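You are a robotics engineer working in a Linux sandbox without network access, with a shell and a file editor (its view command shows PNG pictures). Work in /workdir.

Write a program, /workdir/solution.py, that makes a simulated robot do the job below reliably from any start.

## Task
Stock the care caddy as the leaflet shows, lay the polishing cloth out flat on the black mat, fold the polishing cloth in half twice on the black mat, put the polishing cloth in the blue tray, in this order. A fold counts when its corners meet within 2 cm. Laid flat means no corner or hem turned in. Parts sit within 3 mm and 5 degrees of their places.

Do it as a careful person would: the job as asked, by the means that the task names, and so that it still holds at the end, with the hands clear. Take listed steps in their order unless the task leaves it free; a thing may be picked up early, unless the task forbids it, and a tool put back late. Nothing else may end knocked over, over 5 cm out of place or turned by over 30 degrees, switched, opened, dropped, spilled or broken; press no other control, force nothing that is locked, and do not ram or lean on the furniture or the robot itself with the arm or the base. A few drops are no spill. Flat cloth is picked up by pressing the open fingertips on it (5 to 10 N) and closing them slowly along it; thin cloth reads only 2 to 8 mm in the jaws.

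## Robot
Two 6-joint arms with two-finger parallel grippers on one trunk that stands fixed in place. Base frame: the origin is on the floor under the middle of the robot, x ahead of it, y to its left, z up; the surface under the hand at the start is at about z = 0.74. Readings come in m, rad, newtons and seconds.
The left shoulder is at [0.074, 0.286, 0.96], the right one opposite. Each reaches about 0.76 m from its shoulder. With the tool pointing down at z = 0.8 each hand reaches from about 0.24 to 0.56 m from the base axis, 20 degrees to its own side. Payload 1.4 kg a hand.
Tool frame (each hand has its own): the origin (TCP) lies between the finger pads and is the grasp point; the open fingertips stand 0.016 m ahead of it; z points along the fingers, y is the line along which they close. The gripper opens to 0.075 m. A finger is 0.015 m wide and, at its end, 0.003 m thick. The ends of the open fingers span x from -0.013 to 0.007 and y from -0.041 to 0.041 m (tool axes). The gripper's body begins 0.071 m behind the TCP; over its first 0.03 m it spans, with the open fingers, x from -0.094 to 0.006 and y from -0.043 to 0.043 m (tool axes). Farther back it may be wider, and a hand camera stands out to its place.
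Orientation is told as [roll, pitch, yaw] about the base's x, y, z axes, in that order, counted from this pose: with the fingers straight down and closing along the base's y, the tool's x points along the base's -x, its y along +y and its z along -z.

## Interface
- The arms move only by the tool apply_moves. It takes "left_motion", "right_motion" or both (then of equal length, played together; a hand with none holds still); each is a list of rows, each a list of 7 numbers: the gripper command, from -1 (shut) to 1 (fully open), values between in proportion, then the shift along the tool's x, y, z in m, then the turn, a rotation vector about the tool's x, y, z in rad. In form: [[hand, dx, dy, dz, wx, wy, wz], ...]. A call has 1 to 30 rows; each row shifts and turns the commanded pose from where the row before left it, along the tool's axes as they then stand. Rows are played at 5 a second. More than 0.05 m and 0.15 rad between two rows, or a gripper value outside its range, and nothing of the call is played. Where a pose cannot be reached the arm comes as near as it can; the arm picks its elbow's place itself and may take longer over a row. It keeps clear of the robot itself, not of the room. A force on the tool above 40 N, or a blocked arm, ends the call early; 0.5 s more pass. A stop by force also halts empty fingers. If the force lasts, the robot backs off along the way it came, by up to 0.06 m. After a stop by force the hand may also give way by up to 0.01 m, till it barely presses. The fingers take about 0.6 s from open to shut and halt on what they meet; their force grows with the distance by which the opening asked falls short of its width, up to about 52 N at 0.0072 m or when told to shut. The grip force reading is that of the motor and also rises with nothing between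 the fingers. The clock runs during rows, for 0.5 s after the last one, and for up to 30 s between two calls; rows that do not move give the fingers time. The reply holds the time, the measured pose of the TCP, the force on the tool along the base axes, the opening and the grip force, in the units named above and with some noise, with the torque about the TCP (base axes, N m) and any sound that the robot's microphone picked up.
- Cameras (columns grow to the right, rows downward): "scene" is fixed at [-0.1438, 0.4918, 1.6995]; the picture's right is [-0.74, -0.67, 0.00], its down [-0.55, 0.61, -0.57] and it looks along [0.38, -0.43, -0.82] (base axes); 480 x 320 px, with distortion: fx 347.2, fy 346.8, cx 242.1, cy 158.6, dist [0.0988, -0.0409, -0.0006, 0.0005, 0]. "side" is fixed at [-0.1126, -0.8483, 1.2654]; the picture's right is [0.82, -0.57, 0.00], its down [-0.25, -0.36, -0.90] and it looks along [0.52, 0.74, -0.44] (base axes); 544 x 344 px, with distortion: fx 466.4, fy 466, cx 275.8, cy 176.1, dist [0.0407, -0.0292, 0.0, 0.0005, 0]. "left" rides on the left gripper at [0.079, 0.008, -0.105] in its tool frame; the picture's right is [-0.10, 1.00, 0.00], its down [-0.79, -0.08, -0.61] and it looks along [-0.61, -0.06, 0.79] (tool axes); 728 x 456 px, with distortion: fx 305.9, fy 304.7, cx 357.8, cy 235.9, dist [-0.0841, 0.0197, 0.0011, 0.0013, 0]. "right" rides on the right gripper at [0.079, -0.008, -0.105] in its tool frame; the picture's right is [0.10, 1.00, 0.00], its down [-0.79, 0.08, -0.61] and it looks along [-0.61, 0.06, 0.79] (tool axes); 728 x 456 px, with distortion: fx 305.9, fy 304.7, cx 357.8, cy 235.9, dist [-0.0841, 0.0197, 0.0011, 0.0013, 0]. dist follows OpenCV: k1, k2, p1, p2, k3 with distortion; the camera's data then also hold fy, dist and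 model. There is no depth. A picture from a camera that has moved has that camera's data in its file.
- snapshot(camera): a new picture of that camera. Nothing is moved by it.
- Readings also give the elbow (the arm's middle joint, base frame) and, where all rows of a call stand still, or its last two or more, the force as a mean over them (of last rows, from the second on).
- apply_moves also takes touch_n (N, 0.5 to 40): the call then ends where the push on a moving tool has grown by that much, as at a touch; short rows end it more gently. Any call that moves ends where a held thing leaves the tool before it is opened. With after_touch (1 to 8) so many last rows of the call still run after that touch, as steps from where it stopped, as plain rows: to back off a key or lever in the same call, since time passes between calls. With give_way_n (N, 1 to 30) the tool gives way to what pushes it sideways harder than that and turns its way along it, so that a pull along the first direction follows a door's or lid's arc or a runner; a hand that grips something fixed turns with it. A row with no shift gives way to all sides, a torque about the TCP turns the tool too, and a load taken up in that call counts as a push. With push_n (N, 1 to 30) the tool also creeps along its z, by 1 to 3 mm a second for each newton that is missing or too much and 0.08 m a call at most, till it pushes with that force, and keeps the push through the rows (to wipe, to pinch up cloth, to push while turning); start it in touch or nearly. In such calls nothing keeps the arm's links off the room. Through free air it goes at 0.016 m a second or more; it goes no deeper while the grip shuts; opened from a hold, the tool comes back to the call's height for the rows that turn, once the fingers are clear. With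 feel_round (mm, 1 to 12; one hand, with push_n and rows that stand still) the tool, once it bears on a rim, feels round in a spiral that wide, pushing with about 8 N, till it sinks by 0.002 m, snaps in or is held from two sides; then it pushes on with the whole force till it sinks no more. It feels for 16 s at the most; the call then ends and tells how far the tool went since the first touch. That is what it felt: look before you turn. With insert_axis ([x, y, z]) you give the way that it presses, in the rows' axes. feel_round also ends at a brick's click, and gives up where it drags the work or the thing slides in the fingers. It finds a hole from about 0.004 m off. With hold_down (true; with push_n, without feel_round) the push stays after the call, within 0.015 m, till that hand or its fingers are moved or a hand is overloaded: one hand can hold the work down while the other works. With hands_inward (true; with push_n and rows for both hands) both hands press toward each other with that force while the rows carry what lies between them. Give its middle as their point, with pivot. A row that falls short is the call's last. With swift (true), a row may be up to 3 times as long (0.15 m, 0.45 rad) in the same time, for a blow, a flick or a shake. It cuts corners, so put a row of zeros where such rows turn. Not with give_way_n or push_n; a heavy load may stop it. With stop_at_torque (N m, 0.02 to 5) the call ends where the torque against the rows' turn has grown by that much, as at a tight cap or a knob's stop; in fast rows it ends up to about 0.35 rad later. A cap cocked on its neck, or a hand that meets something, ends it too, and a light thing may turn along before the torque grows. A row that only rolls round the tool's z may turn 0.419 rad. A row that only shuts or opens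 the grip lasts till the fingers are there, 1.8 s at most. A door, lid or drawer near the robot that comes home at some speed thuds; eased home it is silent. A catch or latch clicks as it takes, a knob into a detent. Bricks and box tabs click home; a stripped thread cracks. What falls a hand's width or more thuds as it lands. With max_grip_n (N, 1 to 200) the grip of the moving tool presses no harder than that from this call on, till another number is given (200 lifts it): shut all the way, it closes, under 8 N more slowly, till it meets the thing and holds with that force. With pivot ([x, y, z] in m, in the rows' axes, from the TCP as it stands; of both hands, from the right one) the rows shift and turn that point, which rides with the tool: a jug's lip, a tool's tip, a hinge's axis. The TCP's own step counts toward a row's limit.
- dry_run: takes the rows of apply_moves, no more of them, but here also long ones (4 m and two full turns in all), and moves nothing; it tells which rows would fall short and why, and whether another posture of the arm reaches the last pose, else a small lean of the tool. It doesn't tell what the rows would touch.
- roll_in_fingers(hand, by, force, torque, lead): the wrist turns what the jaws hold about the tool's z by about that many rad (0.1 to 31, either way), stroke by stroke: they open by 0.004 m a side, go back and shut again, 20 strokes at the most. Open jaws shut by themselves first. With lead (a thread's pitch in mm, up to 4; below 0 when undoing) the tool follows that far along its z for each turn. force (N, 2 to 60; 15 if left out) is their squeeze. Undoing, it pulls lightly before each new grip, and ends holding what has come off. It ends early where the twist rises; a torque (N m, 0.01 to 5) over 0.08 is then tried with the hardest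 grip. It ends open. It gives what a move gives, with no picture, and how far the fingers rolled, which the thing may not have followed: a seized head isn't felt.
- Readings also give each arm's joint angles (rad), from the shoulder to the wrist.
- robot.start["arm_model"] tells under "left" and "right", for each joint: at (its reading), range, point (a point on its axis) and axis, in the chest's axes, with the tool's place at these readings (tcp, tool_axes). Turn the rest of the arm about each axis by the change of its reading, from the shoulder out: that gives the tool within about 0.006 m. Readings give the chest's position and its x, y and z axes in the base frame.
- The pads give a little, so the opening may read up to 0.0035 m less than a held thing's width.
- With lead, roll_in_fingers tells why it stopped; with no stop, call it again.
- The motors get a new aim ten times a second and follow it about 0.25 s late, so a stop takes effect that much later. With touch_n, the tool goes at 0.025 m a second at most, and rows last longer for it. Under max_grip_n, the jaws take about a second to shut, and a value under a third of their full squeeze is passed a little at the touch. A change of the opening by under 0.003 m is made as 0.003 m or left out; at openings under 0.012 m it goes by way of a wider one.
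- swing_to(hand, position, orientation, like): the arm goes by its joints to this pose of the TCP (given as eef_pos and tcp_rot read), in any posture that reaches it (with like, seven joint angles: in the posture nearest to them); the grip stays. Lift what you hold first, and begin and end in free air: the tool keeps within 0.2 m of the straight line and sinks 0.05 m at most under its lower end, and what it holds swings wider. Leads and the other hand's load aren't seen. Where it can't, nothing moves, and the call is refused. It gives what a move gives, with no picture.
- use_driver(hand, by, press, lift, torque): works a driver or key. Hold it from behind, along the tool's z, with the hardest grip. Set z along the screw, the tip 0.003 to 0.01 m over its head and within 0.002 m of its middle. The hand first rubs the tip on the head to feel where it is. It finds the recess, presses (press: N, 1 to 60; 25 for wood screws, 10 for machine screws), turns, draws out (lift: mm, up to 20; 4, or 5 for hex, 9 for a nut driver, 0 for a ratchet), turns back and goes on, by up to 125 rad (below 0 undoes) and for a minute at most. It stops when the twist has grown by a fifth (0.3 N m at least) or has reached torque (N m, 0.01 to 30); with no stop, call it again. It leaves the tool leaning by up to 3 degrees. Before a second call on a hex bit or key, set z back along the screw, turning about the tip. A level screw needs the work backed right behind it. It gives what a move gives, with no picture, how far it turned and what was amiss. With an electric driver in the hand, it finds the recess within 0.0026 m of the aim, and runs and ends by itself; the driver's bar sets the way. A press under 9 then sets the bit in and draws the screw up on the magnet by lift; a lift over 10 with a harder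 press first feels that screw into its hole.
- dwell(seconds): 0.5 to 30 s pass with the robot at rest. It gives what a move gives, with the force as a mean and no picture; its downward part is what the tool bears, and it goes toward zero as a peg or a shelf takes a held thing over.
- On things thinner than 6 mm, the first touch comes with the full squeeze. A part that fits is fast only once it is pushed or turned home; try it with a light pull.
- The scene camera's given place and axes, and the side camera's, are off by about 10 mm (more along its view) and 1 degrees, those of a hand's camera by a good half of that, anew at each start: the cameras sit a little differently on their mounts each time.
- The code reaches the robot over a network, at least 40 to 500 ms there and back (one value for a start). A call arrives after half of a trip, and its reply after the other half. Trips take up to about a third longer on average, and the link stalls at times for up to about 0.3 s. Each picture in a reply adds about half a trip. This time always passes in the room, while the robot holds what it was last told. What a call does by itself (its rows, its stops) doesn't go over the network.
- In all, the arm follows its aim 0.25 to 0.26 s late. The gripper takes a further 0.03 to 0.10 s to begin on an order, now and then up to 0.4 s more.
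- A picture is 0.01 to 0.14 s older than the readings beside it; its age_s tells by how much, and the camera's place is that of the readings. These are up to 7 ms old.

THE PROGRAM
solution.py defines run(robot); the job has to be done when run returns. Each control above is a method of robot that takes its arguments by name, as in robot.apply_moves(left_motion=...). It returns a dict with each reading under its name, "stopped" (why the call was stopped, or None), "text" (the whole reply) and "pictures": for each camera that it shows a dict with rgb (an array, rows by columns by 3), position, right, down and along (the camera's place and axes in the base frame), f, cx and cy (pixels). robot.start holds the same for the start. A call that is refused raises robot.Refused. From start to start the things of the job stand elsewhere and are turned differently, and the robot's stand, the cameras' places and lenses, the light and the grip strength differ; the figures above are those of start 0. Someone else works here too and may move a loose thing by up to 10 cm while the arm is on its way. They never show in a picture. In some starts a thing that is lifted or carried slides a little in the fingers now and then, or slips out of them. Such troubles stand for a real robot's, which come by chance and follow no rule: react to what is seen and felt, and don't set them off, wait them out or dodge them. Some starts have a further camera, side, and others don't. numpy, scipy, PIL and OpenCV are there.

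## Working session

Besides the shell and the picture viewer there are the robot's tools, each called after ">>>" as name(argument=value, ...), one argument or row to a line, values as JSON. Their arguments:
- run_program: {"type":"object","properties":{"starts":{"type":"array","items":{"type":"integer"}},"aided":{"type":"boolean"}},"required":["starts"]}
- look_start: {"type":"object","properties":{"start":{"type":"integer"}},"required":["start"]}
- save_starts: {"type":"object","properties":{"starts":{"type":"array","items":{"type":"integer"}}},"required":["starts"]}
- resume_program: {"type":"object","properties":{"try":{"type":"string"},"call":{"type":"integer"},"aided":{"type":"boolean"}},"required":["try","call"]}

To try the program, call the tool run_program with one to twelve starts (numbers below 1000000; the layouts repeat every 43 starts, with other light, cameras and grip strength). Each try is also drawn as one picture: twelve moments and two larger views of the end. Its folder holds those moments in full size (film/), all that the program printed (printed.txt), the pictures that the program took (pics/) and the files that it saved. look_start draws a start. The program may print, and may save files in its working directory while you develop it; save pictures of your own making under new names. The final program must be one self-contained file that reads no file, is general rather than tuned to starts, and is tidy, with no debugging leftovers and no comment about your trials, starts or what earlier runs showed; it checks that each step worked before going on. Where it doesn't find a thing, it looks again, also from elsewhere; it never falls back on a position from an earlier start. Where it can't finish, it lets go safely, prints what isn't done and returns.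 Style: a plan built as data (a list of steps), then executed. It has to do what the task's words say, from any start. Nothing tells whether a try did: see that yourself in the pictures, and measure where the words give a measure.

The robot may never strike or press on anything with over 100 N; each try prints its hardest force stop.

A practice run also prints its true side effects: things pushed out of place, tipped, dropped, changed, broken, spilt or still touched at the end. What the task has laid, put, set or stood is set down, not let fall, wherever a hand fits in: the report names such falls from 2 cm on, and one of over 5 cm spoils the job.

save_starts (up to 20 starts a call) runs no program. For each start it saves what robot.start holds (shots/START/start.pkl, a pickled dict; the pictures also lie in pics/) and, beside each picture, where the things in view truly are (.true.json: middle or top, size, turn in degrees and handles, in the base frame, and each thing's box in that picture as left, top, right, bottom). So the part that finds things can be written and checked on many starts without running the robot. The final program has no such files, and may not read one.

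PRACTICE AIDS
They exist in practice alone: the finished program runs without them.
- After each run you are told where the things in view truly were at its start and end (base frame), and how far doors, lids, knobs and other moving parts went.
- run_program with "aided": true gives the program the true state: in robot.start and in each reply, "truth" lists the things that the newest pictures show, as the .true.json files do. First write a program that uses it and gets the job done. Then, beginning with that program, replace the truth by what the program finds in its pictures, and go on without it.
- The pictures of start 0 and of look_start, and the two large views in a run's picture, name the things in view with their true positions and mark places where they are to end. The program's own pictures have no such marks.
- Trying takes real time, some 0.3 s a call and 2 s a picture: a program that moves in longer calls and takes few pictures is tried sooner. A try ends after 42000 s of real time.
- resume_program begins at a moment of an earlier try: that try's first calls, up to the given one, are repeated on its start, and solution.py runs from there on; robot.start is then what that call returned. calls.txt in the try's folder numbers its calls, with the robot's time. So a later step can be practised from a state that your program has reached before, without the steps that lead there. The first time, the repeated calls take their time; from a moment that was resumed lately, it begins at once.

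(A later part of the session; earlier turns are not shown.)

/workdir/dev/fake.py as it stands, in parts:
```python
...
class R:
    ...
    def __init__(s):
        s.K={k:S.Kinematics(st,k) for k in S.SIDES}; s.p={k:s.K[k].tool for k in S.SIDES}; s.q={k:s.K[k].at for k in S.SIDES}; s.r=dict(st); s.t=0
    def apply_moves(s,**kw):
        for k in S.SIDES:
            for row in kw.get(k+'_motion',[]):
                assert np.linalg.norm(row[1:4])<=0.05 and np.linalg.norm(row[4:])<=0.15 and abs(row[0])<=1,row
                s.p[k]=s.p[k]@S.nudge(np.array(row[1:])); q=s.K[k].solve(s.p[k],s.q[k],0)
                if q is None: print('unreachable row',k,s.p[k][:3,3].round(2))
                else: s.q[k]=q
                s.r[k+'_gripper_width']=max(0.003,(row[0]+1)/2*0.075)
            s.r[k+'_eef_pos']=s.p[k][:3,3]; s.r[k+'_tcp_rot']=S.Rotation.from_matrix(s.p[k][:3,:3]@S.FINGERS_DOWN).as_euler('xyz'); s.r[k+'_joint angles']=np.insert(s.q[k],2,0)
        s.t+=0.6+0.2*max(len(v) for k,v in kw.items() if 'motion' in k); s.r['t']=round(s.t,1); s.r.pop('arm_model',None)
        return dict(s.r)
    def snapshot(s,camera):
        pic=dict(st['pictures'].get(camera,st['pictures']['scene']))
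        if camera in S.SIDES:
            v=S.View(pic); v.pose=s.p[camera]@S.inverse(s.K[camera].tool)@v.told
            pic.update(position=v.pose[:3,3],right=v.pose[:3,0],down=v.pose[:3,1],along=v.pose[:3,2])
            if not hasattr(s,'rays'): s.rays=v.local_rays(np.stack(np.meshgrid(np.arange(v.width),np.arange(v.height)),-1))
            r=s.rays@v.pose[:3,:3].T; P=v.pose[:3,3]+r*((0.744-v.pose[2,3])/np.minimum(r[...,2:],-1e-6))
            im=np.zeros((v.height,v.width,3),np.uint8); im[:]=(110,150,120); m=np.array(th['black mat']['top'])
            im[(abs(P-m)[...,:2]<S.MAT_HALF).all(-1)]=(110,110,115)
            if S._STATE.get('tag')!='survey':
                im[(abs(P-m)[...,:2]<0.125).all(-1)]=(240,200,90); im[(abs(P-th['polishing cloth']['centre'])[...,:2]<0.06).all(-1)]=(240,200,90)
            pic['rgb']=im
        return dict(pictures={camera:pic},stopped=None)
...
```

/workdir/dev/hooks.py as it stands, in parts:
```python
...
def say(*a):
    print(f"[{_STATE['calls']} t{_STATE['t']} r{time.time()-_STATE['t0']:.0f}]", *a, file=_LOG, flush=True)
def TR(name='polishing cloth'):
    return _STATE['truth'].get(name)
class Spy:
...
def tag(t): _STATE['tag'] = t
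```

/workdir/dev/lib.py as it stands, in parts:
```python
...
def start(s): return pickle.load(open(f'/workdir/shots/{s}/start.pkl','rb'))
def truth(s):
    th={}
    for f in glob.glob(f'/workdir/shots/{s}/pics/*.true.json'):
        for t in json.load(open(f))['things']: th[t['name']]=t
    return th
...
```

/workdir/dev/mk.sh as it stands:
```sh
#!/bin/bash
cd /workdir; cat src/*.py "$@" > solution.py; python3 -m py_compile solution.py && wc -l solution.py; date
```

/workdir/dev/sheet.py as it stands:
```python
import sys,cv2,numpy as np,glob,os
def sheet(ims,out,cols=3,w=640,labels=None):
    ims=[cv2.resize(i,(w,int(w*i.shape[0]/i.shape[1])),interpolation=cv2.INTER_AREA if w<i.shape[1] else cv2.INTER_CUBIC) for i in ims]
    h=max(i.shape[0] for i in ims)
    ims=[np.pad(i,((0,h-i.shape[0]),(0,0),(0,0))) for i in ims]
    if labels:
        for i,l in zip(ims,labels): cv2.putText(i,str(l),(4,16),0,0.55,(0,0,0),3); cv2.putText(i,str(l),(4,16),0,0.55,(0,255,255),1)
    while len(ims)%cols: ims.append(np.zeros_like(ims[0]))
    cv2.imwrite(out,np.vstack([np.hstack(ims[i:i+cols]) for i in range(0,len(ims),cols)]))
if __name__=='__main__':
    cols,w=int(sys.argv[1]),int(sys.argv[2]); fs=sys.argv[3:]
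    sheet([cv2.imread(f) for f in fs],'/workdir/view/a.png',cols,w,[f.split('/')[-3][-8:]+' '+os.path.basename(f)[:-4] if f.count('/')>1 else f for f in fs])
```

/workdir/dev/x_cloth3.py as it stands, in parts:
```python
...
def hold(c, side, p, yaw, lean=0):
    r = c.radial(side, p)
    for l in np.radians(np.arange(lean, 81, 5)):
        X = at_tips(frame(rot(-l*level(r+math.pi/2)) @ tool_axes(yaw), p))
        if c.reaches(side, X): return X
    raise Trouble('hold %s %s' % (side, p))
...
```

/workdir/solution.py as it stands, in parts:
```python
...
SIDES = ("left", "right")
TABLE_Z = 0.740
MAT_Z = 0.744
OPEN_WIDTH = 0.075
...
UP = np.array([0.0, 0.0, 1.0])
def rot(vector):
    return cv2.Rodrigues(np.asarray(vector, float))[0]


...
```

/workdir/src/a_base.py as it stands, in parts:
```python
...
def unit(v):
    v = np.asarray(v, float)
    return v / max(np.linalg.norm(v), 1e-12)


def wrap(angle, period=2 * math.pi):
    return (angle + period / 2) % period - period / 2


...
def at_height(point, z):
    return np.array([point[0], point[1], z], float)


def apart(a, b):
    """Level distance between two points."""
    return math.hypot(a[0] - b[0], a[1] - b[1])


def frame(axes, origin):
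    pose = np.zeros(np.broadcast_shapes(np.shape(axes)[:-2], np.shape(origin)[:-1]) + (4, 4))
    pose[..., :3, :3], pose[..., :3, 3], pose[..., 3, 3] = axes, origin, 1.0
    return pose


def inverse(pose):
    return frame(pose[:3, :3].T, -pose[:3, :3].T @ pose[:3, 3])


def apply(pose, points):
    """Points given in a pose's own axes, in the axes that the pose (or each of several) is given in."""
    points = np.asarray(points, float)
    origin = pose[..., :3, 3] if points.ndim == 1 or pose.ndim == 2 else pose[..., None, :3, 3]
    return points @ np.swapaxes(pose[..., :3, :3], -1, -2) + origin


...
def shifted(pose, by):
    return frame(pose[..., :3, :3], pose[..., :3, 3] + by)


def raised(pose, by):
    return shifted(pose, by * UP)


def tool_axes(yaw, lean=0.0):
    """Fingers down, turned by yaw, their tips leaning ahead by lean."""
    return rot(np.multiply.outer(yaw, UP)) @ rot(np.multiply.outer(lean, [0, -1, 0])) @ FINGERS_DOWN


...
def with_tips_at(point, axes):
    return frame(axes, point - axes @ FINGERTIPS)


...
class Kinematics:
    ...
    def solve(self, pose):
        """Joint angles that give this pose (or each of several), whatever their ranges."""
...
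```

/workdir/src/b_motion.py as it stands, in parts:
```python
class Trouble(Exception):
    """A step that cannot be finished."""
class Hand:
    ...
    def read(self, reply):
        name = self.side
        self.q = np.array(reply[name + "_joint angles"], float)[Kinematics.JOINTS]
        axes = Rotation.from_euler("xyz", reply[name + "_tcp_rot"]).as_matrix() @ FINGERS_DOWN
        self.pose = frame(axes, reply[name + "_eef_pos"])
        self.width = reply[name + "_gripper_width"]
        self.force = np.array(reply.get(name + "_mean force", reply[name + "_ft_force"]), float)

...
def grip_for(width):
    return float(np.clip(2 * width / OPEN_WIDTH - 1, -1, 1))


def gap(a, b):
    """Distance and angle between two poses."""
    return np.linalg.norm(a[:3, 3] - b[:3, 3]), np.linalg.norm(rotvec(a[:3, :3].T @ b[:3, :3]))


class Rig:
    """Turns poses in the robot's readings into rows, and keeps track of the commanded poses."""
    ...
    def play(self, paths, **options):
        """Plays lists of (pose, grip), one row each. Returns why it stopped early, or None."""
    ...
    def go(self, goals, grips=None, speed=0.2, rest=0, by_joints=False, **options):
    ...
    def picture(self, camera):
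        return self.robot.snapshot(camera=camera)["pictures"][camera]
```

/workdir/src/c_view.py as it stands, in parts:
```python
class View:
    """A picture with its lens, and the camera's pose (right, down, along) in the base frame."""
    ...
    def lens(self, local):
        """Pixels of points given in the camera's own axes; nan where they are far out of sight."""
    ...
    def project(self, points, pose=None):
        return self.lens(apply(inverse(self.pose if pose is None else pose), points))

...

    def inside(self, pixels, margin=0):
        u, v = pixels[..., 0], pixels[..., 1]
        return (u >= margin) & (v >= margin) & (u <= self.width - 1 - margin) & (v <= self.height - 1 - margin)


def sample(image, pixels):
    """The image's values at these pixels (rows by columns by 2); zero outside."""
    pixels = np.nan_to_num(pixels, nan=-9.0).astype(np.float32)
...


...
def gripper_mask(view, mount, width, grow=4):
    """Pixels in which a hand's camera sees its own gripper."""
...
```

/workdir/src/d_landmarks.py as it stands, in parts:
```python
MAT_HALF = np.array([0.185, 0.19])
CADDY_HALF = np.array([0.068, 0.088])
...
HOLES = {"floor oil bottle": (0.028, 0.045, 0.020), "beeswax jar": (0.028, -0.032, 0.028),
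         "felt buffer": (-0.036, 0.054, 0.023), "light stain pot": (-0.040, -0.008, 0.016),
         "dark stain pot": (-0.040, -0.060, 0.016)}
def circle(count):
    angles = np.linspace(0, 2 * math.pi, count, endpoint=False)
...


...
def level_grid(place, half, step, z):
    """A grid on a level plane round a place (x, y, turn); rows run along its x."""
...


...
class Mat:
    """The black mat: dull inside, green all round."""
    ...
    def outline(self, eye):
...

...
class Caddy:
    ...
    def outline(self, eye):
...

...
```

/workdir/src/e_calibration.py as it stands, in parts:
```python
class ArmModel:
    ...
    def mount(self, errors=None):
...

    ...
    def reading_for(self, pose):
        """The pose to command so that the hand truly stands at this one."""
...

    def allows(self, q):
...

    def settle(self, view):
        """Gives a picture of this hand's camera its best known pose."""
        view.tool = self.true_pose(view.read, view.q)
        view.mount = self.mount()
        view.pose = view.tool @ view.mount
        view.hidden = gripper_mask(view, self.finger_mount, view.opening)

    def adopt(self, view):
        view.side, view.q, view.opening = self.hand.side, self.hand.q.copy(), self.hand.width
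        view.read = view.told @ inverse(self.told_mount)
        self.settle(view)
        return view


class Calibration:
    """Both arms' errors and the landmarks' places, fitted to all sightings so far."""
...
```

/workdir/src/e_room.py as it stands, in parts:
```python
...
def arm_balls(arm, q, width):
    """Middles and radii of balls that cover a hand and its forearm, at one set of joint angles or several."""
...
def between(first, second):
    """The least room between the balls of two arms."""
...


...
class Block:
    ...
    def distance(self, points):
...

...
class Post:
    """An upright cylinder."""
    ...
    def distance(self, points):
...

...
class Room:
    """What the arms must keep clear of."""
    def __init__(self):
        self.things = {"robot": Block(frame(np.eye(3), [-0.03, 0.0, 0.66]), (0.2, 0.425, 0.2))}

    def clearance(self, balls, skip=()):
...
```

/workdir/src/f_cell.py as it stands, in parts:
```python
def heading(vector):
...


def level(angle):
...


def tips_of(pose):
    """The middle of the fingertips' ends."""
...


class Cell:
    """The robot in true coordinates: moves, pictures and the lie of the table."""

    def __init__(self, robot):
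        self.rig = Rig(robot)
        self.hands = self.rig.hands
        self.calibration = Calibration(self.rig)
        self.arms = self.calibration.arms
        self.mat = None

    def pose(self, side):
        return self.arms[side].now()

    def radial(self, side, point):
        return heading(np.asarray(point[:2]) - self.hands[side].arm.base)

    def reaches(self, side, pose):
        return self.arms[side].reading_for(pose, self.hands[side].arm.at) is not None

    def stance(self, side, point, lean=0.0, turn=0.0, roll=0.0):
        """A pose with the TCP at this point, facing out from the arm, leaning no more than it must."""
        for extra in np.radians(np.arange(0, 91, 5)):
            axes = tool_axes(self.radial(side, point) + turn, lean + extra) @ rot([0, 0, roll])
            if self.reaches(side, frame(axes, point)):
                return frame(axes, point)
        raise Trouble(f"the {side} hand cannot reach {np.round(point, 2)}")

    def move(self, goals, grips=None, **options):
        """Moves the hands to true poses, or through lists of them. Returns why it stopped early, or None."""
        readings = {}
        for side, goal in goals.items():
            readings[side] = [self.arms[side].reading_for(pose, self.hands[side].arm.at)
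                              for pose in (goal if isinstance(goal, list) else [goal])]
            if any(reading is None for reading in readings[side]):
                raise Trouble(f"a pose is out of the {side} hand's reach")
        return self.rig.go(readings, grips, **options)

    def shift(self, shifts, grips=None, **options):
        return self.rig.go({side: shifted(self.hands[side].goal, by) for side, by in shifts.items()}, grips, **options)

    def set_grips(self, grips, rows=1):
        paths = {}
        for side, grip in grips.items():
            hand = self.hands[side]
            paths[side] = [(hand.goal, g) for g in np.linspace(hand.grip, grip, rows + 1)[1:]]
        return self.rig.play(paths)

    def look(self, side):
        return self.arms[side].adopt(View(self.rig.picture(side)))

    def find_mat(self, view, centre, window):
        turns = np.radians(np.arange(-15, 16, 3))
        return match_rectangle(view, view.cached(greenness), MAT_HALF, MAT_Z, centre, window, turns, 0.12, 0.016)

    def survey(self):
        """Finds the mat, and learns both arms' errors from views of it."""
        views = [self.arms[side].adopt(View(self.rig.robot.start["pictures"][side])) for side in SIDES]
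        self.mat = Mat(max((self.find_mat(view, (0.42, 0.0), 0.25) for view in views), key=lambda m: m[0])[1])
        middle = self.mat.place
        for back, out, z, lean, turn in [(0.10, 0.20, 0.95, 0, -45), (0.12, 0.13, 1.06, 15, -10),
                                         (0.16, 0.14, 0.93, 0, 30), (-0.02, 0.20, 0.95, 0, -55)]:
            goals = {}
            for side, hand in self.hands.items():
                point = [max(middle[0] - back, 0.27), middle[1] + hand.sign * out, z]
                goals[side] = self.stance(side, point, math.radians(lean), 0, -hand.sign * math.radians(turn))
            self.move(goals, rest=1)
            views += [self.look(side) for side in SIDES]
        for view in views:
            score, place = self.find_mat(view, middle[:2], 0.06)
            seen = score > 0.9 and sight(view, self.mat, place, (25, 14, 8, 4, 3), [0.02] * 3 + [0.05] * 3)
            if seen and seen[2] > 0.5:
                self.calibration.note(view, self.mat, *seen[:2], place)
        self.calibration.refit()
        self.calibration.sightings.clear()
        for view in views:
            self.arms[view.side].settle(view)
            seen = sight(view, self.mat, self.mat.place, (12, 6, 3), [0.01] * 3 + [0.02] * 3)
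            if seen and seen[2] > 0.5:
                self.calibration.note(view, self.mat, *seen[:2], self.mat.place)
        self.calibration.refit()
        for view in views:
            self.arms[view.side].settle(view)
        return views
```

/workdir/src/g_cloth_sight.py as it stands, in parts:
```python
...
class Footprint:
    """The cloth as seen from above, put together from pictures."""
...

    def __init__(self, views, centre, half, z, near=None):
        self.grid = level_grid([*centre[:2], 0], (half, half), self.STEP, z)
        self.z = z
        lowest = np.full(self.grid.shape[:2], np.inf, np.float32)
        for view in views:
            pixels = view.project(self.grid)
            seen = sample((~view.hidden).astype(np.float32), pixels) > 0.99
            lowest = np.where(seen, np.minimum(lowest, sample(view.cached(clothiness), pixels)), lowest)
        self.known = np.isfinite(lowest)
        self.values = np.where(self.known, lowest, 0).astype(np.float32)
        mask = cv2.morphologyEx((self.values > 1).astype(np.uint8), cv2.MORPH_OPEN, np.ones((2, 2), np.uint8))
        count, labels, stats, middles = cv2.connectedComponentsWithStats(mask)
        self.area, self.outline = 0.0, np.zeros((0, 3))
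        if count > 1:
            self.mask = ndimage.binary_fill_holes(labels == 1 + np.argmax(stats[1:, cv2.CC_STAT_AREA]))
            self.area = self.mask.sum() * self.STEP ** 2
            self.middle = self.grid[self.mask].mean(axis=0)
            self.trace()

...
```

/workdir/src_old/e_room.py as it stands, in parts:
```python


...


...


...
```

```bash
cd /workdir && python3 - <<'E'
old=open('src/f_cell.py').read()
tail=old[old.index("    def find_mat("):]
new='''

class Cell:
    """The robot in true coordinates: moves, pictures and the lie of the table."""

    def __init__(self, robot):
        self.rig = Rig(robot)
        self.hands = self.rig.hands
        self.calibration = Calibration(self.rig)
        self.arms = self.calibration.arms
        self.room = Room()
        self.mat = None

    def pose(self, side):
        return self.arms[side].now()

    def tips(self, side):
        return tips_of(self.pose(side))

    def radial(self, side, point):
        return heading(np.asarray(point[:2]) - self.hands[side].arm.base[:2])

    def balls(self, side, poses, width):
        arm = self.hands[side].arm
        return arm_balls(arm, arm.solve(poses), width)

    def room_at(self, side, poses, width, skip=()):
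        """How much room the arm has at a pose, or at each of several; -1 where it cannot get there."""
        arm = self.hands[side].arm
        q = arm.solve(poses)
        return np.where(self.arms[side].allows(q), self.room.clearance(arm_balls(arm, q, width), skip), -1.0)

    def leaning(self, side, point, axes, least=0.0, width=0.0):
        """The pose with the fingertips at this point that leans out from these axes no more than it must."""
        leans = least + np.radians(np.arange(0, 86, 5))
        poses = with_tips_at(point, rot(np.outer(leans, level(self.radial(side, point) - math.pi / 2))) @ axes)
        fitting = np.flatnonzero(self.room_at(side, poses, width) > 0.004)
        return poses[fitting[0]] if len(fitting) else None

    def stance(self, side, point, yaw=None, least=0.0):
        yaw = self.radial(side, point) if yaw is None else yaw
        pose = self.leaning(side, np.array(point, float), tool_axes(yaw), least)
        if pose is None:
            raise Trouble(f"the {side} hand cannot reach {np.round(point, 2)}")
        return pose

    def home(self, side):
        return self.stance(side, [0.30, self.hands[side].sign * 0.36, 0.98])

    def move(self, goals, grips=None, **options):
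        """Moves the hands to true poses, or through lists of them. Returns why it stopped early, or None."""
        readings = {side: [self.arms[side].reading_for(pose) for pose in (goal if isinstance(goal, list) else [goal])]
                    for side, goal in goals.items()}
        return self.rig.go(readings, grips, **options)

    def shift(self, shifts, grips=None, **options):
        return self.rig.go({side: shifted(self.hands[side].goal, by) for side, by in shifts.items()}, grips, **options)

    def set_grips(self, grips, rows=1):
        paths = {}
        for side, grip in grips.items():
            hand = self.hands[side]
            paths[side] = [(hand.goal, g) for g in np.linspace(hand.grip, grip, rows + 1)[1:]]
        return self.rig.play(paths)

    def sweep(self, side, poses, width):
        """The arm's balls all along its way, by its joints, through these poses."""
        arm = self.hands[side].arm
        q = arm.solve(np.array(poses))
        return arm_balls(arm, np.vstack([np.linspace(a, b, 12) for a, b in zip(q, q[1:])]), width)

    def way(self, side, start, goal, width):
        """The shortest of a few ways between two poses that keeps clear of the room."""
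        ways = [[goal]]
        for height in (0.86, 0.92, 0.98):
            up, over = [self.leaning(side, at_height(tips_of(pose), max(height, tips_of(pose)[2])), pose[:3, :3], width=width)
                        for pose in (start, goal)]
            ways += [[pose for pose in via if pose is not None] + [goal] for via in ([up], [over], [up, over])]
        ways.append(ways[-1][:1] + [self.home(side)] + ways[-1][1:])
        rooms = []
        for way in ways:
            room = self.room.clearance(self.sweep(side, [start] + way, width))
            if room.min() > min(0.02, room[0], room[-1]) - 0.002:
                return way
            rooms.append(room.min())
        return ways[int(np.argmax(rooms))]

    def schedule(self, goals, widths):
        """Stages, each a way for one hand or both, that take the hands to their goals clear of each other."""
        orders = [[goals]] + [[{side: goals[side]} for side in order] for order in (list(goals), list(goals)[::-1])]
        for side in SIDES:
            rest = {other: goal for other, goal in goals.items() if other != side}
            orders.append([{side: self.home(side)}] + [rest] * bool(rest) + [{side: goals[side]}] * (side in goals))
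        tried = []
        for order in orders:
            now, stages, room = {side: self.pose(side) for side in SIDES}, [], []
            for stage in order:
                ways = {side: self.way(side, now[side], goal, widths[side]) for side, goal in stage.items()}
                legs = max(len(way) for way in ways.values())
                ends = {**now, **stage}
                sweeps = [self.sweep(side, ([now[side]] + ways.get(side, []) + [ends[side]] * legs)[:legs + 1], widths[side])
                          for side in SIDES]
                room += [between(*[(middles[i], radii) for middles, radii in sweeps]) for i in range(12 * legs)]
                now = ends
                stages.append(ways)
            if min(room) > min(0.015, room[0], room[-1]) - 0.002:
                return stages
            tried.append((min(room), stages))
        return max(tried, key=lambda t: t[0])[1]

    def travel(self, goals, widths=None, speed=0.25, rest=0):
        """Takes the hands through free air to these poses, with their fingers at these widths."""
        grips = {side: grip_for(width) for side, width in (widths or {}).items()}
        for _ in range(3):
            spans = {side: max(hand.width, (widths or {}).get(side, 0.0)) for side, hand in self.hands.items()}
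            for stage in self.schedule(goals, spans):
                if self.move(stage, grips, speed=speed, rest=rest, by_joints=True):
                    break
            if all(np.dot(gap(self.pose(side), goal), (1, 0.2)) < 0.03 for side, goal in goals.items()):
                return
        raise Trouble("a hand could not get to where it was sent")

    def look(self, side):
        view = self.arms[side].adopt(View(self.rig.picture(side)))
        other = SIDES[1 - SIDES.index(side)]
        view.hide_balls(*self.balls(other, self.pose(other), self.hands[other].width))
        return view

'''
tail=tail.replace("""                point = [max(middle[0] - back, 0.27), middle[1] + hand.sign * out, z]
                goals[side] = self.stance(side, point, math.radians(lean), 0, -hand.sign * math.radians(turn))
            self.move(goals, rest=1)""","""                point = [max(middle[0] - back, 0.27), middle[1] + hand.sign * out, z - 0.016]
                yaw = self.radial(side, point) + hand.sign * math.radians(turn)
                goals[side] = self.stance(side, point, yaw, math.radians(lean))
            self.travel(goals, rest=1)""")
open('src/f_cell.py','w').write(new+tail)

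s=open('src/c_view.py').read()
s=s.replace('''    def inside(self, pixels''','''    def hide_balls(self, middles, radii):
        mask = np.zeros(self.hidden.shape, np.uint8)
        local = apply(inverse(self.pose), middles)
        for point, pixel, radius in zip(local, self.lens(local), radii):
            if np.isfinite(pixel).all():
                size = self.focal[0] * radius * np.linalg.norm(point) / point[2] ** 2
                cv2.circle(mask, (round(pixel[0]), round(pixel[1])), round(size) + 3, 1, -1)
        self.hidden = self.hidden | (mask > 0)

    def covered_by(self, points, grow=0):
        """Mask of the pixels that a convex solid with these corners covers."""
        mask = np.zeros(self.hidden.shape, np.uint8)
        pixels = self.project(points)
        pixels = pixels[np.isfinite(pixels).all(axis=1)]
        if len(pixels) > 2:
            hull = cv2.convexHull(np.round(pixels).astype(np.int32))
            cv2.polylines(cv2.fillConvexPoly(mask, hull, 1), [hull], True, 1, 2 * grow + 1)
        return mask > 0

    def inside(self, pixels''')
open('src/c_view.py','w').write(s)
s=open('src/e_calibration.py').read()
s=s.replace("        view.pose = view.tool @ view.mount\n        view.hidden = gripper_mask(view, self.finger_mount, view.opening)\n","        view.pose = view.tool @ view.mount\n")
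s=s.replace("        self.settle(view)\n        return view","        view.hidden = gripper_mask(view, self.finger_mount, view.opening)\n        self.settle(view)\n        return view")
open('src/e_calibration.py','w').write(s)
E
./py dev/t.py
```

```text
0.00444340705871582 [0.0004 0.0006 0.0008] [0.0001 0.0001]
0.0001051187515258789
0.0033416748046875 [0.0003 0.0005 0.0008] [0.0001 0.0001]
0.00010413885116577149
[-0.0599 -0.0349 -0.0156 -0.0021  0.0075  0.0157  0.0264  0.0371] [-0.0246 -0.0182 -0.0161 -0.0124 -0.0072  0.0013  0.0443  0.0787]
```

```bash
cd /workdir && sed -i 's/\[-0.03, 0.0, 0.66\]), (0.2, 0.425, 0.2))/[-0.037, 0.0, 0.66]), (0.2, 0.425, 0.2))/' src/e_room.py && cat >> dev/lib.py <<'E'
class Still:
    Refused=RuntimeError
    def __init__(s,n): s.start=start(n)
def cell_at(n,mat=None):
    c=Cell(Still(n)); m=truth(n)['black mat']['top'] if mat is None else mat; c.mat=Mat([m[0],m[1],0]); return c
def virtual(c,side,pose,width,otherpose=None):
    v=View(c.rig.robot.start['pictures'][side]); v.pose=pose@c.arms[side].mount(); v.hidden=gripper_mask(v,c.arms[side].finger_mount,width)
    if otherpose is not None: v.hide_balls(*c.balls(SIDES[1-SIDES.index(side)],otherpose,width))
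    return v
E
cat > dev/t.py <<'E'
from lib import *
import itertools
cs=[cell_at(0,m) for m in [(.353,.13),(.353,-.02),(.503,-.12),(.503,.08),(.43,0)]]
res=[]
for dx,dy,z,yaw,w,stag in itertools.product((-.08,-.04,0.0,.04),(.09,.12,.15),(.95,.99),(-30,-15,0,15,30),(0,.075),(0,.04)):
    sc=[]
    for c in cs:
        m=c.mat.place; g=level_grid(m,(.2,.2),.01,MAT_Z).reshape(1,-1,3)
        P={s:c.leaning(s,np.array([min(m[0]+dx,0.44)+h.sign*stag,m[1]+h.sign*dy,z]),tool_axes(h.sign*np.radians(yaw)),width=w) for s,h in c.hands.items()}
        if any(p is None for p in P.values()) or between(*[c.balls(s,P[s],w) for s in SIDES])<0.015: sc.append((0,0)); continue
        n=0
        for s,o in zip(SIDES,SIDES[::-1]):
            v=virtual(c,s,P[s],w,P[o]); n=n+(sample((~v.hidden).astype(np.float32),v.project(g))>.99)
        sc.append(((n>0).mean(),(n>1).mean()))
    sc=np.array(sc); res.append((round(sc[:,0].mean(),3),round(sc[:,0].min(),3),round(sc[:,1].mean(),2),dx,dy,z,yaw,w,stag))
for r in sorted(res,reverse=True)[:15]: print(*r)
E
time ./py dev/t.py
```

```text
1.0 1.0 0.74 -0.08 0.12 0.99 -30 0.075 0
0.999 0.998 0.69 -0.04 0.12 0.99 -30 0.075 0
0.998 0.989 0.64 -0.08 0.15 0.95 0 0 0.04
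0.997 0.993 0.67 0.0 0.15 0.99 -30 0.075 0
0.997 0.988 0.61 -0.08 0.09 0.99 -30 0 0.04
0.995 0.991 0.66 -0.04 0.12 0.95 -30 0.075 0
0.995 0.991 0.62 0.0 0.12 0.95 -30 0.075 0
0.995 0.985 0.63 -0.08 0.12 0.95 0 0 0.04
0.995 0.982 0.71 -0.04 0.15 0.99 -30 0.075 0
0.993 0.982 0.73 -0.08 0.15 0.99 -30 0.075 0
0.993 0.977 0.57 -0.04 0.09 0.95 -30 0 0.04
0.992 0.989 0.67 -0.08 0.12 0.95 -30 0.075 0
0.992 0.981 0.66 -0.04 0.12 0.99 -30 0 0.04
0.992 0.976 0.7 -0.04 0.12 0.99 -30 0 0
0.991 0.988 0.72 -0.08 0.12 0.99 -30 0.075 0.04
real	0m13.767s
user	0m13.412s
sys	0m0.636s
```

```bash
cd /workdir && python3 - <<'E'
s=open('src/f_cell.py').read()
s=s.replace("""        return self.stance(side, [0.30, self.hands[side].sign * 0.36, 0.98])""","""        middle = 0.0 if self.mat is None else self.mat.place[1]
        return self.stance(side, [0.27, middle + self.hands[side].sign * 0.42, 0.98])""")
open('src/f_cell.py','w').write(s)
s=open('src/g_cloth_sight.py').read()
s=s.replace("def __init__(self, views, centre, half, z, near=None):","def __init__(self, views, centre, half, z, things=()):")
s=s.replace("""            seen = sample((~view.hidden).astype(np.float32), pixels) > 0.99
""","""            hidden = np.any([view.hidden] + [view.covered_by(thing.corners(), 4) for thing in things], axis=0)
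            seen = sample((~hidden).astype(np.float32), pixels) > 0.99
""")
open('src/g_cloth_sight.py','w').write(s)
E
cat > src/h_cloth_hands.py <<'E'


class Grasp:
    """A place to pinch the cloth, the way into the cloth from there, and the tip that it was measured from."""

    def __init__(self, point, inward, tip=None):
        self.point, self.inward, self.tip = np.array(point, float), inward, tip


class ClothHands:
    """Pinching the cloth, hanging it and laying it down."""

    WIDTH, FORCE, DEPTH = 0.045, 7.0, 0.026
    RELEASE_Z = 0.001
    SHAKE = False

    def __init__(self, cell):
        self.cell, self.hands = cell, cell.hands
        self.middle = at_height(cell.mat.place, MAT_Z)

    def surface(self, point):
        return MAT_Z if np.all(np.abs(point[:2] - self.middle[:2]) < MAT_HALF + 0.01) else TABLE_Z

    def grasp(self, tip, aside=0.0):
        point = tip.point + self.DEPTH * tip.inward + aside
        return Grasp(at_height(point, self.surface(point)), tip.inward, tip.point)

    def holds(self, side):
        return 0.0005 < self.hands[side].width < 0.03

    def on_table(self, side, point, yaws):
        """For each yaw, the least lean (nan if there is none) at which both fingertips can stand on this point."""
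        leans = np.radians([0, 8, 16, -8, 24, 32, -16, 40])
        poses = with_tips_at(point, tool_axes(np.asarray(yaws, float)[:, None], leans))
        fitting = (self.cell.room_at(side, poses, self.WIDTH + 0.01) > 0.002) & (
            self.cell.room_at(side, raised(poses, 0.025), self.WIDTH) > 0.002)
        return np.where(fitting.any(axis=1), leans[fitting.argmax(axis=1)], np.nan)

    def options(self, side, grasp, ridge=None):
        """Ways to pinch, as (cost, yaw, lean); best with the ridge between the fingers along the given heading."""
        ridge = heading(grasp.inward) if ridge is None else ridge
        radial = self.cell.radial(side, grasp.point)
        yaws = radial + wrap(ridge - radial + np.radians(np.arange(0, 360, 15)))
        return sorted((0.5 * abs(wrap(yaw - ridge, math.pi)) + 0.8 * abs(lean) + 0.1 * abs(yaw - radial), yaw, lean)
                      for yaw, lean in zip(yaws, self.on_table(side, grasp.point, yaws)) if np.isfinite(lean))

    def track(self, side, stations, yaw, lean, turn):
        """Poses through stations (point, share of the turn done); the last stands on the table. None if out of reach."""
        poses = []
        for point, share in stations[:-1]:
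            poses.append(self.cell.leaning(side, point, tool_axes(yaw + share * turn, lean * max(0.0, 1 - 2 * share))))
            if poses[-1] is None:
                return None
        end = stations[-1][0]
        last = self.on_table(side, end, [yaw + turn])[0]
        if np.isfinite(last):
            return poses + [with_tips_at(end, tool_axes(yaw + turn, last))]
        last = self.cell.leaning(side, end + 0.008 * UP, tool_axes(yaw + turn), width=0.03)
        return None if last is None else poses + [last]

    def best_pair(self, tracks):
        """Of each hand's (cost, poses, ...) the cheapest two that keep clear of each other, or None."""
        pairs = sorted(((a[0] + b[0], a, b) for a in tracks["left"] for b in tracks["right"]), key=lambda p: p[0])
        balls = {}
        for cost, *pair in pairs:
            for side, track in zip(SIDES, pair):
                if id(track) not in balls:
                    balls[id(track)] = self.cell.balls(side, np.array(track[1]), self.WIDTH)
            (first, radii), (second, _) = (balls[id(track)] for track in pair)
            if all(between((a, radii), (b, radii)) > 0.008 for a, b in zip(first, second)):
                return cost, dict(zip(SIDES, pair))
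        return None

    def footprint(self, views, centre, half, z=MAT_Z + 0.003):
        return Footprint(views, centre, half, z, [thing for name, thing in self.cell.room.things.items() if name in HOLES or name == "caddy"])

    def overview(self):
        goals = {side: self.cell.stance(side, [self.middle[0] - 0.08, self.middle[1] + hand.sign * 0.12, 0.99], -hand.sign * 0.52)
                 for side, hand in self.hands.items()}
        self.cell.travel(goals, dict.fromkeys(SIDES, OPEN_WIDTH), rest=1)
        return self.footprint([self.cell.look(side) for side in SIDES], self.middle, 0.3)

    def pinch(self, grasps, poses):
        """Presses the open fingertips on the cloth, closes them and lifts a little. Returns the hands that hold it."""
        cell, poses = self.cell, dict(poses)
        cell.travel({side: raised(pose @ frame(np.eye(3), [0, 0, -0.045]), 0.02) for side, pose in poses.items()},
                    dict.fromkeys(poses, self.WIDTH), rest=1)
        for side, grasp in grasps.items():
            if grasp.tip is not None:
                tips = self.footprint([cell.look(side)], grasp.tip, 0.09, grasp.tip[2]).tips()
                offsets = [tip.point - grasp.tip for tip in tips if apart(tip.point, grasp.tip) < 0.025]
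                poses[side] = shifted(poses[side], min(offsets, key=np.linalg.norm, default=0.0))
        cell.move({side: [raised(pose, 0.018), pose] for side, pose in poses.items()}, speed=0.12, rest=1)
        deeper = {side: np.clip((self.FORCE - self.hands[side].force[2]) / 450, -0.012, 0.012) for side in poses}
        grips = [grip_for(width) for width in np.linspace(self.WIDTH, 0.006, 5)] + [-1.0]
        cell.rig.play({side: [(raised(self.hands[side].goal, -deeper[side]), grip) for grip in grips] for side in poses})
        cell.move({side: raised(pose @ frame(np.eye(3), [0, 0, -0.03]), 0.02) for side, pose in poses.items()}, speed=0.12)
        return [side for side in poses if self.holds(side)]

    def let_go(self, inwards):
        """Opens the fingers on the table, the inner one staying where it is, and lifts them."""
        paths = {}
        for side, inward in inwards.items():
            closing = self.cell.pose(side)[:3, 1] * [1, 1, 0]
            away = -self.WIDTH / 2 * (closing @ inward) * closing
            goal = self.hands[side].goal
            paths[side] = [(shifted(goal, share * away), grip_for(share * self.WIDTH)) for share in (0.25, 0.5, 0.75, 1, 1)]
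        self.cell.rig.play(paths)
        self.cell.move({side: raised(self.cell.pose(side) @ frame(np.eye(3), [0, 0, -0.04]), 0.02) for side in inwards})

    def stretch(self):
        """Draws the hands apart till the cloth is taut between them; returns their distance."""
        def spread():
            return apart(self.cell.tips("left"), self.cell.tips("right"))

        asked = spread()
        while asked < 0.44 and all(self.holds(side) for side in SIDES):
            stopped = self.cell.shift({side: [0, hand.sign * 0.015, 0] for side, hand in self.hands.items()}, speed=0.1)
            asked += 0.03
            pull = (self.hands["right"].force[1] - self.hands["left"].force[1]) / 2
            if stopped or (asked - spread() > 0.015 and pull > 2.3) or asked - spread() > 0.035:
                return spread() - 0.004 - 0.002 * max(pull - 2, 0)
        return spread()

    @staticmethod
    def descent(start, end, hang, bulge=0.8):
        """Points from which a hanging cloth is drawn out on the table as it comes down."""
        return [at_height(start + (end - start) * (bulge * math.sqrt(1 - left ** 2) + (1 - bulge) * (1 - left)), end[2] + left * hang)
                for left in (1.0, 0.92, 0.75, 0.5, 0.25, 0.08, 0.0)]

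    def laying(self, width, way):
        """The way of the middle between the hands as they lay down a cloth held this wide."""
        hang = 0.5 * width + 0.03 if width > 0.27 else max(width + 0.035, 0.21)
        slack = np.maximum(MAT_HALF - [hang / 2 + 0.025, width / 2 + 0.05], 0.0)
        centre = np.r_[np.clip([0.37, 0.02], self.middle[:2] - slack, self.middle[:2] + slack), MAT_Z + self.RELEASE_Z]
        end = centre + [way * (hang / 2 - 0.01), 0, 0]
        start = at_height([np.clip(end[0] - way * (hang + 0.05), 0.22, self.middle[0] + 0.17), end[1]], 0)
        return self.descent(start, end, hang + 0.005)

    def plan_spread(self, first, second, bulk, width):
        """The cheapest way to take the cloth by two places, turn it square to the robot and lay it, or None."""
        plans = []
        for pair in ((first, second), (second, first)):
            grasps, edge = dict(zip(SIDES, pair)), pair[0].point - pair[1].point
            swing = wrap(math.pi / 2 - heading(edge))
            if abs(swing) > 2.1:
                continue
            options = {side: self.options(side, grasp)[:9] for side, grasp in grasps.items()}
            lean_of_bulk = np.cross(unit(edge), bulk - pair[1].point)[2]
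            for way in (1, -1):
                laying = self.laying(width, way)
                low, top = (pair[0].point + pair[1].point) / 2, at_height(laying[0], 1.04)
                tracks = {}
                for side, grasp in grasps.items():
                    sign = self.hands[side].sign
                    stations = [(at_height(low + share * (top - low), low[2] + share ** 0.6 * (top[2] - low[2]))
                                 + sign * (0.5 - 0.04 * share) * rot(share * swing * UP) @ edge, share)
                                for share in (0.15, 0.4, 0.7, 1.0)]
                    stations += [(point + [0, sign * width / 2, 0], 1.0) for point in laying]
                    askew = wrap(heading(grasp.inward) - heading(-sign * edge))
                    turn = swing + np.clip(askew, -1.0, 1.0) - askew
                    tracks[side] = []
                    for cost, yaw, lean in options[side]:
                        poses = self.track(side, stations, yaw, lean, turn)
                        if poses:
                            cost += 0.8 * math.acos(min(1.0, -poses[-1][2, 2])) + 3 * abs(poses[-1][2, 1])
                            tracks[side].append((cost, [with_tips_at(grasp.point, tool_axes(yaw, lean))] + poses, yaw + turn, turn))
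                best = self.best_pair(tracks)
                if best:
                    cost = best[0] + 0.3 * abs(swing) + np.clip(-way * lean_of_bulk * 60, 0, 3)
                    plans.append((cost, grasps, best[1], way))
        return min(plans, key=lambda plan: plan[0], default=None)

    def take(self, grasps, poses):
        """Pinches with each hand, once more with any that missed; true if all hold."""
        missed = list(grasps)
        for extra in (0.0, 0.012):
            held = self.pinch({side: grasps[side] for side in missed},
                              {side: shifted(poses[side], extra * grasps[side].inward) for side in missed})
            missed = [side for side in missed if side not in held]
            if not missed:
                return True
        self.put_down()
        return False

    def put_down(self):
        """Lowers whatever the hands hold to the table below them, and opens them."""
        holding = [side for side in SIDES if self.hands[side].grip < -0.9 and self.holds(side)]
        if holding:
            self.cell.move({side: raised(self.cell.pose(side), MAT_Z + 0.012 - self.cell.tips(side)[2]) for side in holding})
            self.let_go(dict.fromkeys(holding, np.zeros(3)))

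    def spread(self, plan):
        """Hangs the cloth taut between both hands and lays it down; returns the taut width, or None if it was lost."""
        _, grasps, tracks, way = plan
        if not self.take(grasps, {side: track[1][0] for side, track in tracks.items()}):
            return None
        self.cell.move({side: track[1][1:5] for side, track in tracks.items()})
        width = self.stretch()
        held = all(self.holds(side) for side in SIDES)
        laying = self.laying(width, way)
        poses = {side: self.track(side, [(point + [0, hand.sign * width / 2, 0], 1.0) for point in laying], tracks[side][2], 0, 0)
                 for side, hand in self.hands.items()}
        if None in poses.values():
            poses = {side: track[1][5:] for side, track in tracks.items()}
        if self.SHAKE:
            self.shake()
        self.cell.move(poses, speed=0.16)
        self.let_go({side: rot(tracks[side][3] * UP) @ grasp.inward for side, grasp in grasps.items()})
        return width if held else None

    def shake(self):
        closer = {side: shifted(hand.goal, [0, -hand.sign * 0.012, 0]) for side, hand in self.hands.items()}
        self.cell.rig.play({side: [(shifted(goal, [x, 0, 0]), -1.0) for x in (0, -0.05, -0.05, 0.02, 0.02, -0.05, -0.05, 0, 0, 0, 0)]
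                            for side, goal in closer.items()}, swift=True)

    def plan_drape(self, grasp, hang):
        """The cheapest way to hang the cloth from one place and draw it out across the mat, or None."""
        plans = []
        for side in SIDES:
            other = SIDES[1 - SIDES.index(side)]
            parked = self.cell.balls(other, self.cell.home(other), 0.0)
            options = self.options(side, grasp)[:5]
            for direction in np.radians([-90, -110, -130, -70, 90, 110, 130, 70]):
                along, turn = level(direction), wrap(direction + math.pi - heading(grasp.inward))
                end = self.middle + 0.008 * UP + 0.45 * hang * along + [np.clip(0.40 - self.middle[0], -0.05, 0.05), 0, 0]
                descent = self.descent(end - 1.3 * hang * along, end, hang, 0.3)
                tail = np.array([at_height(point, MAT_Z + 0.01) for point in descent[:3]])
                snags = sum(thing.distance(tail).min() < 0.02 for thing in self.cell.room.things.values())
                stations = [(at_height(grasp.point + share * (descent[0] - grasp.point), grasp.point[2] + share ** 0.5 * hang), share)
                            for share in (0.1, 0.35, 0.65)] + [(point, 1.0) for point in descent]
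                for cost, yaw, lean in options:
                    for part in (1.0, 0.5):
                        poses = self.track(side, stations, yaw, lean, part * turn)
                        if poses and between(self.cell.balls(side, np.array(poses), 0.0), parked) > 0.01:
                            cost += math.acos(min(1.0, -poses[-1][2, 2])) + (1.1 - part) * abs(turn) + snags + abs(along[0]) / 2
                            plans.append((cost, side, grasp, [with_tips_at(grasp.point, tool_axes(yaw, lean))] + poses, -along))
                            break
        return min(plans, key=lambda plan: plan[0], default=None)

    def drape(self, plan):
        _, side, grasp, poses, inward = plan
        other = SIDES[1 - SIDES.index(side)]
        self.cell.travel({other: self.cell.home(other)}, {other: 0.0})
        if not self.take({side: grasp}, {side: poses[0]}):
            return False
        self.cell.move({side: poses[1:]})
        held = self.holds(side)
        self.let_go({side: inward})
        return held
E
cat > dev/x_common.py <<'E'

def corners(): return np.array(TR()['own_corners'])
def report(c, t):
    k = corners(); say(t, 'L', c.tips('left'), c.hands['left'].width, 'R', c.tips('right'), c.hands['right'].width, 'K', str(k.tolist()).replace(' ', ''), TR()['lies_open'])
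def true_room(c):
    m = c.mat.place
    c.room.things['leaflet'] = Block(frame(rot([0, 0.32, 0]), [m[0]+0.29, m[1]-0.17, 0.855]), (0.05, 0.31, 0.16))
    c.room.things['caddy'] = Block(frame(np.eye(3), [m[0]+0.07, m[1]-0.325, 0.753]), (*CADDY_HALF, 0.013))
    t = TR('blue tray')
    if t: c.room.things['tray'] = Block(frame(rot([0, 0, math.radians(t['yaw'])]), t['centre']), (0.103, 0.103, 0.01))
    for n in HOLES:
        t = TR(n)
        if t: c.room.things[n] = Post(at_height(t['centre'], t['foot_top_z'][1]), t['size'][0]/2)
def spy(cls, name, text=None):
    f = getattr(cls, name)
    def g(self, *a, **k):
        r = f(self, *a, **k); report(self.cell, name + ' -> ' + str(r)[:40]); return r
    setattr(cls, name, g)
for _n in ('pinch', 'stretch', 'shake', 'let_go'): spy(ClothHands, _n)
_ov = ClothHands.overview
def _overview(self):
    tag('over'); f = _ov(self); tag('pre'); report(self.cell, 'OVER area %.4f' % f.area); return f
ClothHands.overview = _overview
E
cat > dev/x_cloth4.py <<'E'

def label(f):
    k = corners(); tips = f.tips()
    for t in tips:
        d = np.linalg.norm((k - t.point)[:, :2], axis=1); t.id = int(np.argmin(d)) if d.min() < 0.017 else None; t.alone = np.sort(d)[1] > 0.025
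        say('   tip', t.point[:2], 'ang %.0f blunt %.0f' % (np.degrees(t.angle), np.degrees(t.blunt)), np.array(t.arms), t.id, d.min().round(3), t.alone)
    return tips
def square(f):
    box = cv2.minAreaRect((f.outline[:, :2]*1000).astype(np.float32)); w, h = np.array(box[1])/1000
    pts = np.c_[cv2.boxPoints(box)/1000, np.full(4, f.z)]
    near = np.array([f.outline[np.argmin(np.linalg.norm(f.outline-p, axis=1))] for p in pts])
    miss = np.linalg.norm(near-pts, axis=1)
    say('   box %.3f %.3f fill %.3f' % (w, h, f.area/w/h), miss)
    return w, h, f.area/w/h, miss, near
def along_outline(f, tip, way, d):
    i = np.argmin(np.linalg.norm(f.outline-tip.point, axis=1)); n = len(f.outline)
    p = f.outline[(i+way*d) % n]; t = unit(f.outline[(i+way*d+8) % n] - f.outline[(i+way*d-8) % n])
    return p, np.cross(UP, t)
def flatten(c, h):
    m = c.mat.place; k = corners(); mid = np.array(TR()['centre'])
    c.travel({'left': c.stance('left', [mid[0]-0.10, mid[1], 0.92]), 'right': c.home('right')}, {s: 0.0 for s in SIDES}); tag('heap')
    f = h.footprint([c.look('left')], mid, 0.2, TABLE_Z + 0.008); tag('pre')
    for t in sorted(label(f), key=lambda t: apart(t.point, m)):
        plan = h.plan_drape(h.grasp(t), 0.38)
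        if plan: break
    say('drape', plan[0], plan[1], plan[4]); h.drape(plan)
    for it in range(8):
        f = h.overview(); tips = label(f); w, hh, fill, miss, near = square(f)
        if min(w, hh) > 0.21 and fill > 0.91 and miss.max() < 0.016 and abs(w-hh) < 0.016: say('FLAT', it); return f, near
        if it == 7: return None, None
        pairs = []
        for i, a in enumerate(tips):
            for b in tips[:i]:
                d = apart(a.point, b.point); n = (a.id is not None) + (b.id is not None)
                good = sum(1 - min(1, abs(t.angle-1.57)/0.7) for t in (a, b))*0.2
                adj = n == 2 and (a.id-b.id) % 2 == 1 and a.alone and b.alone
                if d > 0.13: pairs.append((n*0.5 + 2*adj + 0.5*(n == 2 and a.alone and b.alone) - 0.6*((not a.alone) + (not b.alone)) + 2*d + good, a, b, adj, n))
        plan = None
        for score, a, b, adj, n in sorted(pairs, key=lambda p: -p[0])[:4]:
            if n == 0: continue
            ga, gb = h.grasp(a), h.grasp(b); d = apart(a.point, b.point)
            if n == 2 and not adj and (a.id-b.id) % 2 == 0:
                if a.angle > b.angle: a, b, ga = b, a, gb
                p, inw = along_outline(f, b, 1 if b.arms[1] > b.arms[0] else -1, 50); gb = Grasp(at_height(p + 0.015*inw, MAT_Z), b.inward, b.point)
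            plan = h.plan_spread(ga, gb, f.middle, d-0.06 if adj else max(d-0.03, 0.2)); say('  pair', a.id, b.id, adj, round(score, 2), plan and (round(plan[0], 2), plan[3], [np.degrees(t[2:]).round() for t in plan[2].values()]))
            if plan: break
        if plan: h.spread(plan); continue
        for t in sorted(tips, key=lambda t: (t.id is None) + (not t.alone) + 0.1*t.angle):
            plan = h.plan_drape(h.grasp(t), 0.36)
            if plan: break
        say('  drape', t.id, plan[0], plan[1], plan[4]); h.drape(plan)
def arc(a, b, height):
    return [(at_height(a + s*(b-a), b[2] + up*height), s) for s, up in ((0.1, 0.3), (0.3, 0.8), (0.5, 1.0), (0.7, 0.8), (0.88, 0.35), (0.98, 0.1), (1.0, 0.0))]
def fold1(c, h, f, near, kind):
    order = near[np.argsort(near[:, 0])]; src, dst = order[2:], order[:2]
    src, dst = [dict(zip(SIDES, p[np.argsort(-p[:, 1])])) for p in (src, dst)]
    L = np.mean([apart(src[s], dst[s]) for s in SIDES]); tracks = {}; grasps = {}; inw = {}
    for s, o in zip(SIDES, SIDES[::-1]):
        u = unit(dst[s]-src[s]); e = unit(src[o]-src[s]); du, de = (0.004, 0.02) if kind == 'B' else (0.018, 0.018)
        g = grasps[s] = Grasp(at_height(src[s] + du*u + de*e, MAT_Z), unit(u+e), src[s]); inw[s] = unit(e-u)
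        end = at_height(dst[s] - du*u + de*unit(dst[o]-dst[s]), MAT_Z+0.005)
        if kind == 'D': end = end - 0.015*u
        turn = wrap(heading(inw[s]) - heading(g.inward)) if kind == 'A' else 0
        tracks[s] = []
        for cost, yaw, lean in h.options(s, g, heading(e) if kind == 'B' else None):
            poses = h.track(s, arc(g.point, end, 0.42*L), yaw, lean, turn)
            if poses: tracks[s].append((cost + (2*abs(wrap(yaw-heading(e), math.pi)) if kind == 'B' else 0), [with_tips_at(g.point, tool_axes(yaw, lean))] + poses, yaw, lean))
    best = h.best_pair(tracks); say('fold1', kind, best and [np.degrees(t[2:]).round() for t in best[1].values()])
    h.take(grasps, {s: t[1][0] for s, t in best[1].items()})
    c.move({s: t[1][1:] for s, t in best[1].items()}, speed=0.13); report(c, 'folded'); tag('held'); c.look('left'); c.look('right')
    h.let_go(inw)
def fold2(c, h, f, kind):
    w, hh, fill, miss, near = square(f)
    order = near[np.argsort(near[:, 1])]; R, Lf = order[:2].mean(0), order[2:].mean(0); plans = []
    for a, b in ((R, Lf), (Lf, R)):
        u = unit(b-a); g = Grasp(at_height(a + 0.006*u, MAT_Z), u); end = at_height(b - 0.006*u, MAT_Z+0.008)
        for s in SIDES:
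            for cost, yaw, lean in h.options(s, g, heading(u)+math.pi/2)[:3]:
                poses = h.track(s, arc(g.point, end, 0.42*apart(a, b)), yaw, lean, 0)
                if poses: plans.append((cost, s, g, [with_tips_at(g.point, tool_axes(yaw, lean))] + poses, u))
    cost, s, g, poses, u = min(plans, key=lambda p: p[0]); o = SIDES[1-SIDES.index(s)]; say('fold2', s, u, cost)
    c.travel({o: c.home(o)}); h.take({s: g}, {s: poses[0]}); c.move({s: poses[1:]}, speed=0.13); report(c, 'folded'); tag('held'); c.look(s); h.let_go({s: -u})
def run(robot):
    robot = Spy(robot); c = Cell(robot); tag('survey')
    c.survey(); say('mat', c.mat.place, TR('black mat')['top']); true_room(c)
    n = int(os.getcwd().split('start')[-1]); h = ClothHands(c)
    h.SHAKE = n % 2 == 1; h.RELEASE_Z = (0.001, 0.009)[n//2 % 2]; h.WIDTH, h.DEPTH = [(0.045, 0.026), (0.035, 0.02), (0.05, 0.018)][n % 3]
    say('variant', h.SHAKE, h.RELEASE_Z, h.WIDTH, h.DEPTH)
    try:
        f, near = flatten(c, h)
        if f:
            fold1(c, h, f, near, 'ABD'[n//4 % 3]); f = h.overview(); fold2(c, h, f, 'B'); h.overview()
    except Exception: say(traceback.format_exc())
E
sed -i 's/s.p={k:s.K\[k\].tool for k in S.SIDES}; s.q={k:s.K\[k\].at for k in S.SIDES}/s.p={k:s.K[k].first for k in S.SIDES}; s.q={k:s.K[k].solve(s.p[k]) for k in S.SIDES}/; s/q=s.K\[k\].solve(s.p\[k\],s.q\[k\],0)/q=s.K[k].solve(s.p[k])/; s/if q is None: print/if not s.K[k].allows(q): print/; s/S.inverse(s.K\[camera\].tool)/S.inverse(s.K[camera].first)/' dev/fake.py
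dev/mk.sh dev/hooks.py dev/x_common.py dev/x_cloth4.py && time ./py dev/fake.py 0 5000 | cut -c1-170
```

```text
1479 solution.py
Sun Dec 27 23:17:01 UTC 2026
[12 t10.4 r2] mat [ 0.35   0.034 -0.   ] [0.353, 0.03, 0.744]
[12 t10.4 r2] variant False 0.001 0.045 0.026
[14 t14.2 r2]    tip [0.467 0.309] ang 92 blunt 88 [0.125 0.12 ] None 0.023 True
[14 t14.2 r2]    tip [0.582 0.309] ang 92 blunt 99 [0.12 0.04] None 0.033 True
[14 t14.2 r2]    tip [0.468 0.426] ang 93 blunt 100 [0.125 0.125] None 0.086 True
[14 t14.2 r2] drape 0.3913828581692866 left [ 0.342  0.94  -0.   ]
[14 t14.2 r2] Traceback (most recent call last):
  File "/workdir/solution.py", line 1476, in run
    f, near = flatten(c, h)
              ~~~~~~~^^^^^^
  File "/workdir/solution.py", line 1412, in flatten
    say('drape', plan[0], plan[1], plan[4]); h.drape(plan)
                                             ~~~~~~~^^^^^^
  File "/workdir/solution.py", line 1320, in drape
    self.cell.travel({other: self.cell.home(other)}, {other: 0.0})
    ~~~~~~~~~~~~~~~~^^^^^^^^^^^^^^^^^^^^^^^^^^^^^^^^^^^^^^^^^^^^^^
  File "/workdir/solution.py", line 945, in travel
    for stage in self.schedule(goals, spans):
                 ~~~~~~~~~~~~~^^^^^^^^^^^^^^
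  File "/workdir/solution.py", line 922, in schedule
    orders.append([{side: self.home(side)}] + [rest] * bool(rest) + [{side: goals[side]}] * (side in goals))
                                                                            ~~~~~^^^^^^
KeyError: 'left'


real	0m2.803s
user	0m2.620s
sys	0m0.346s
```

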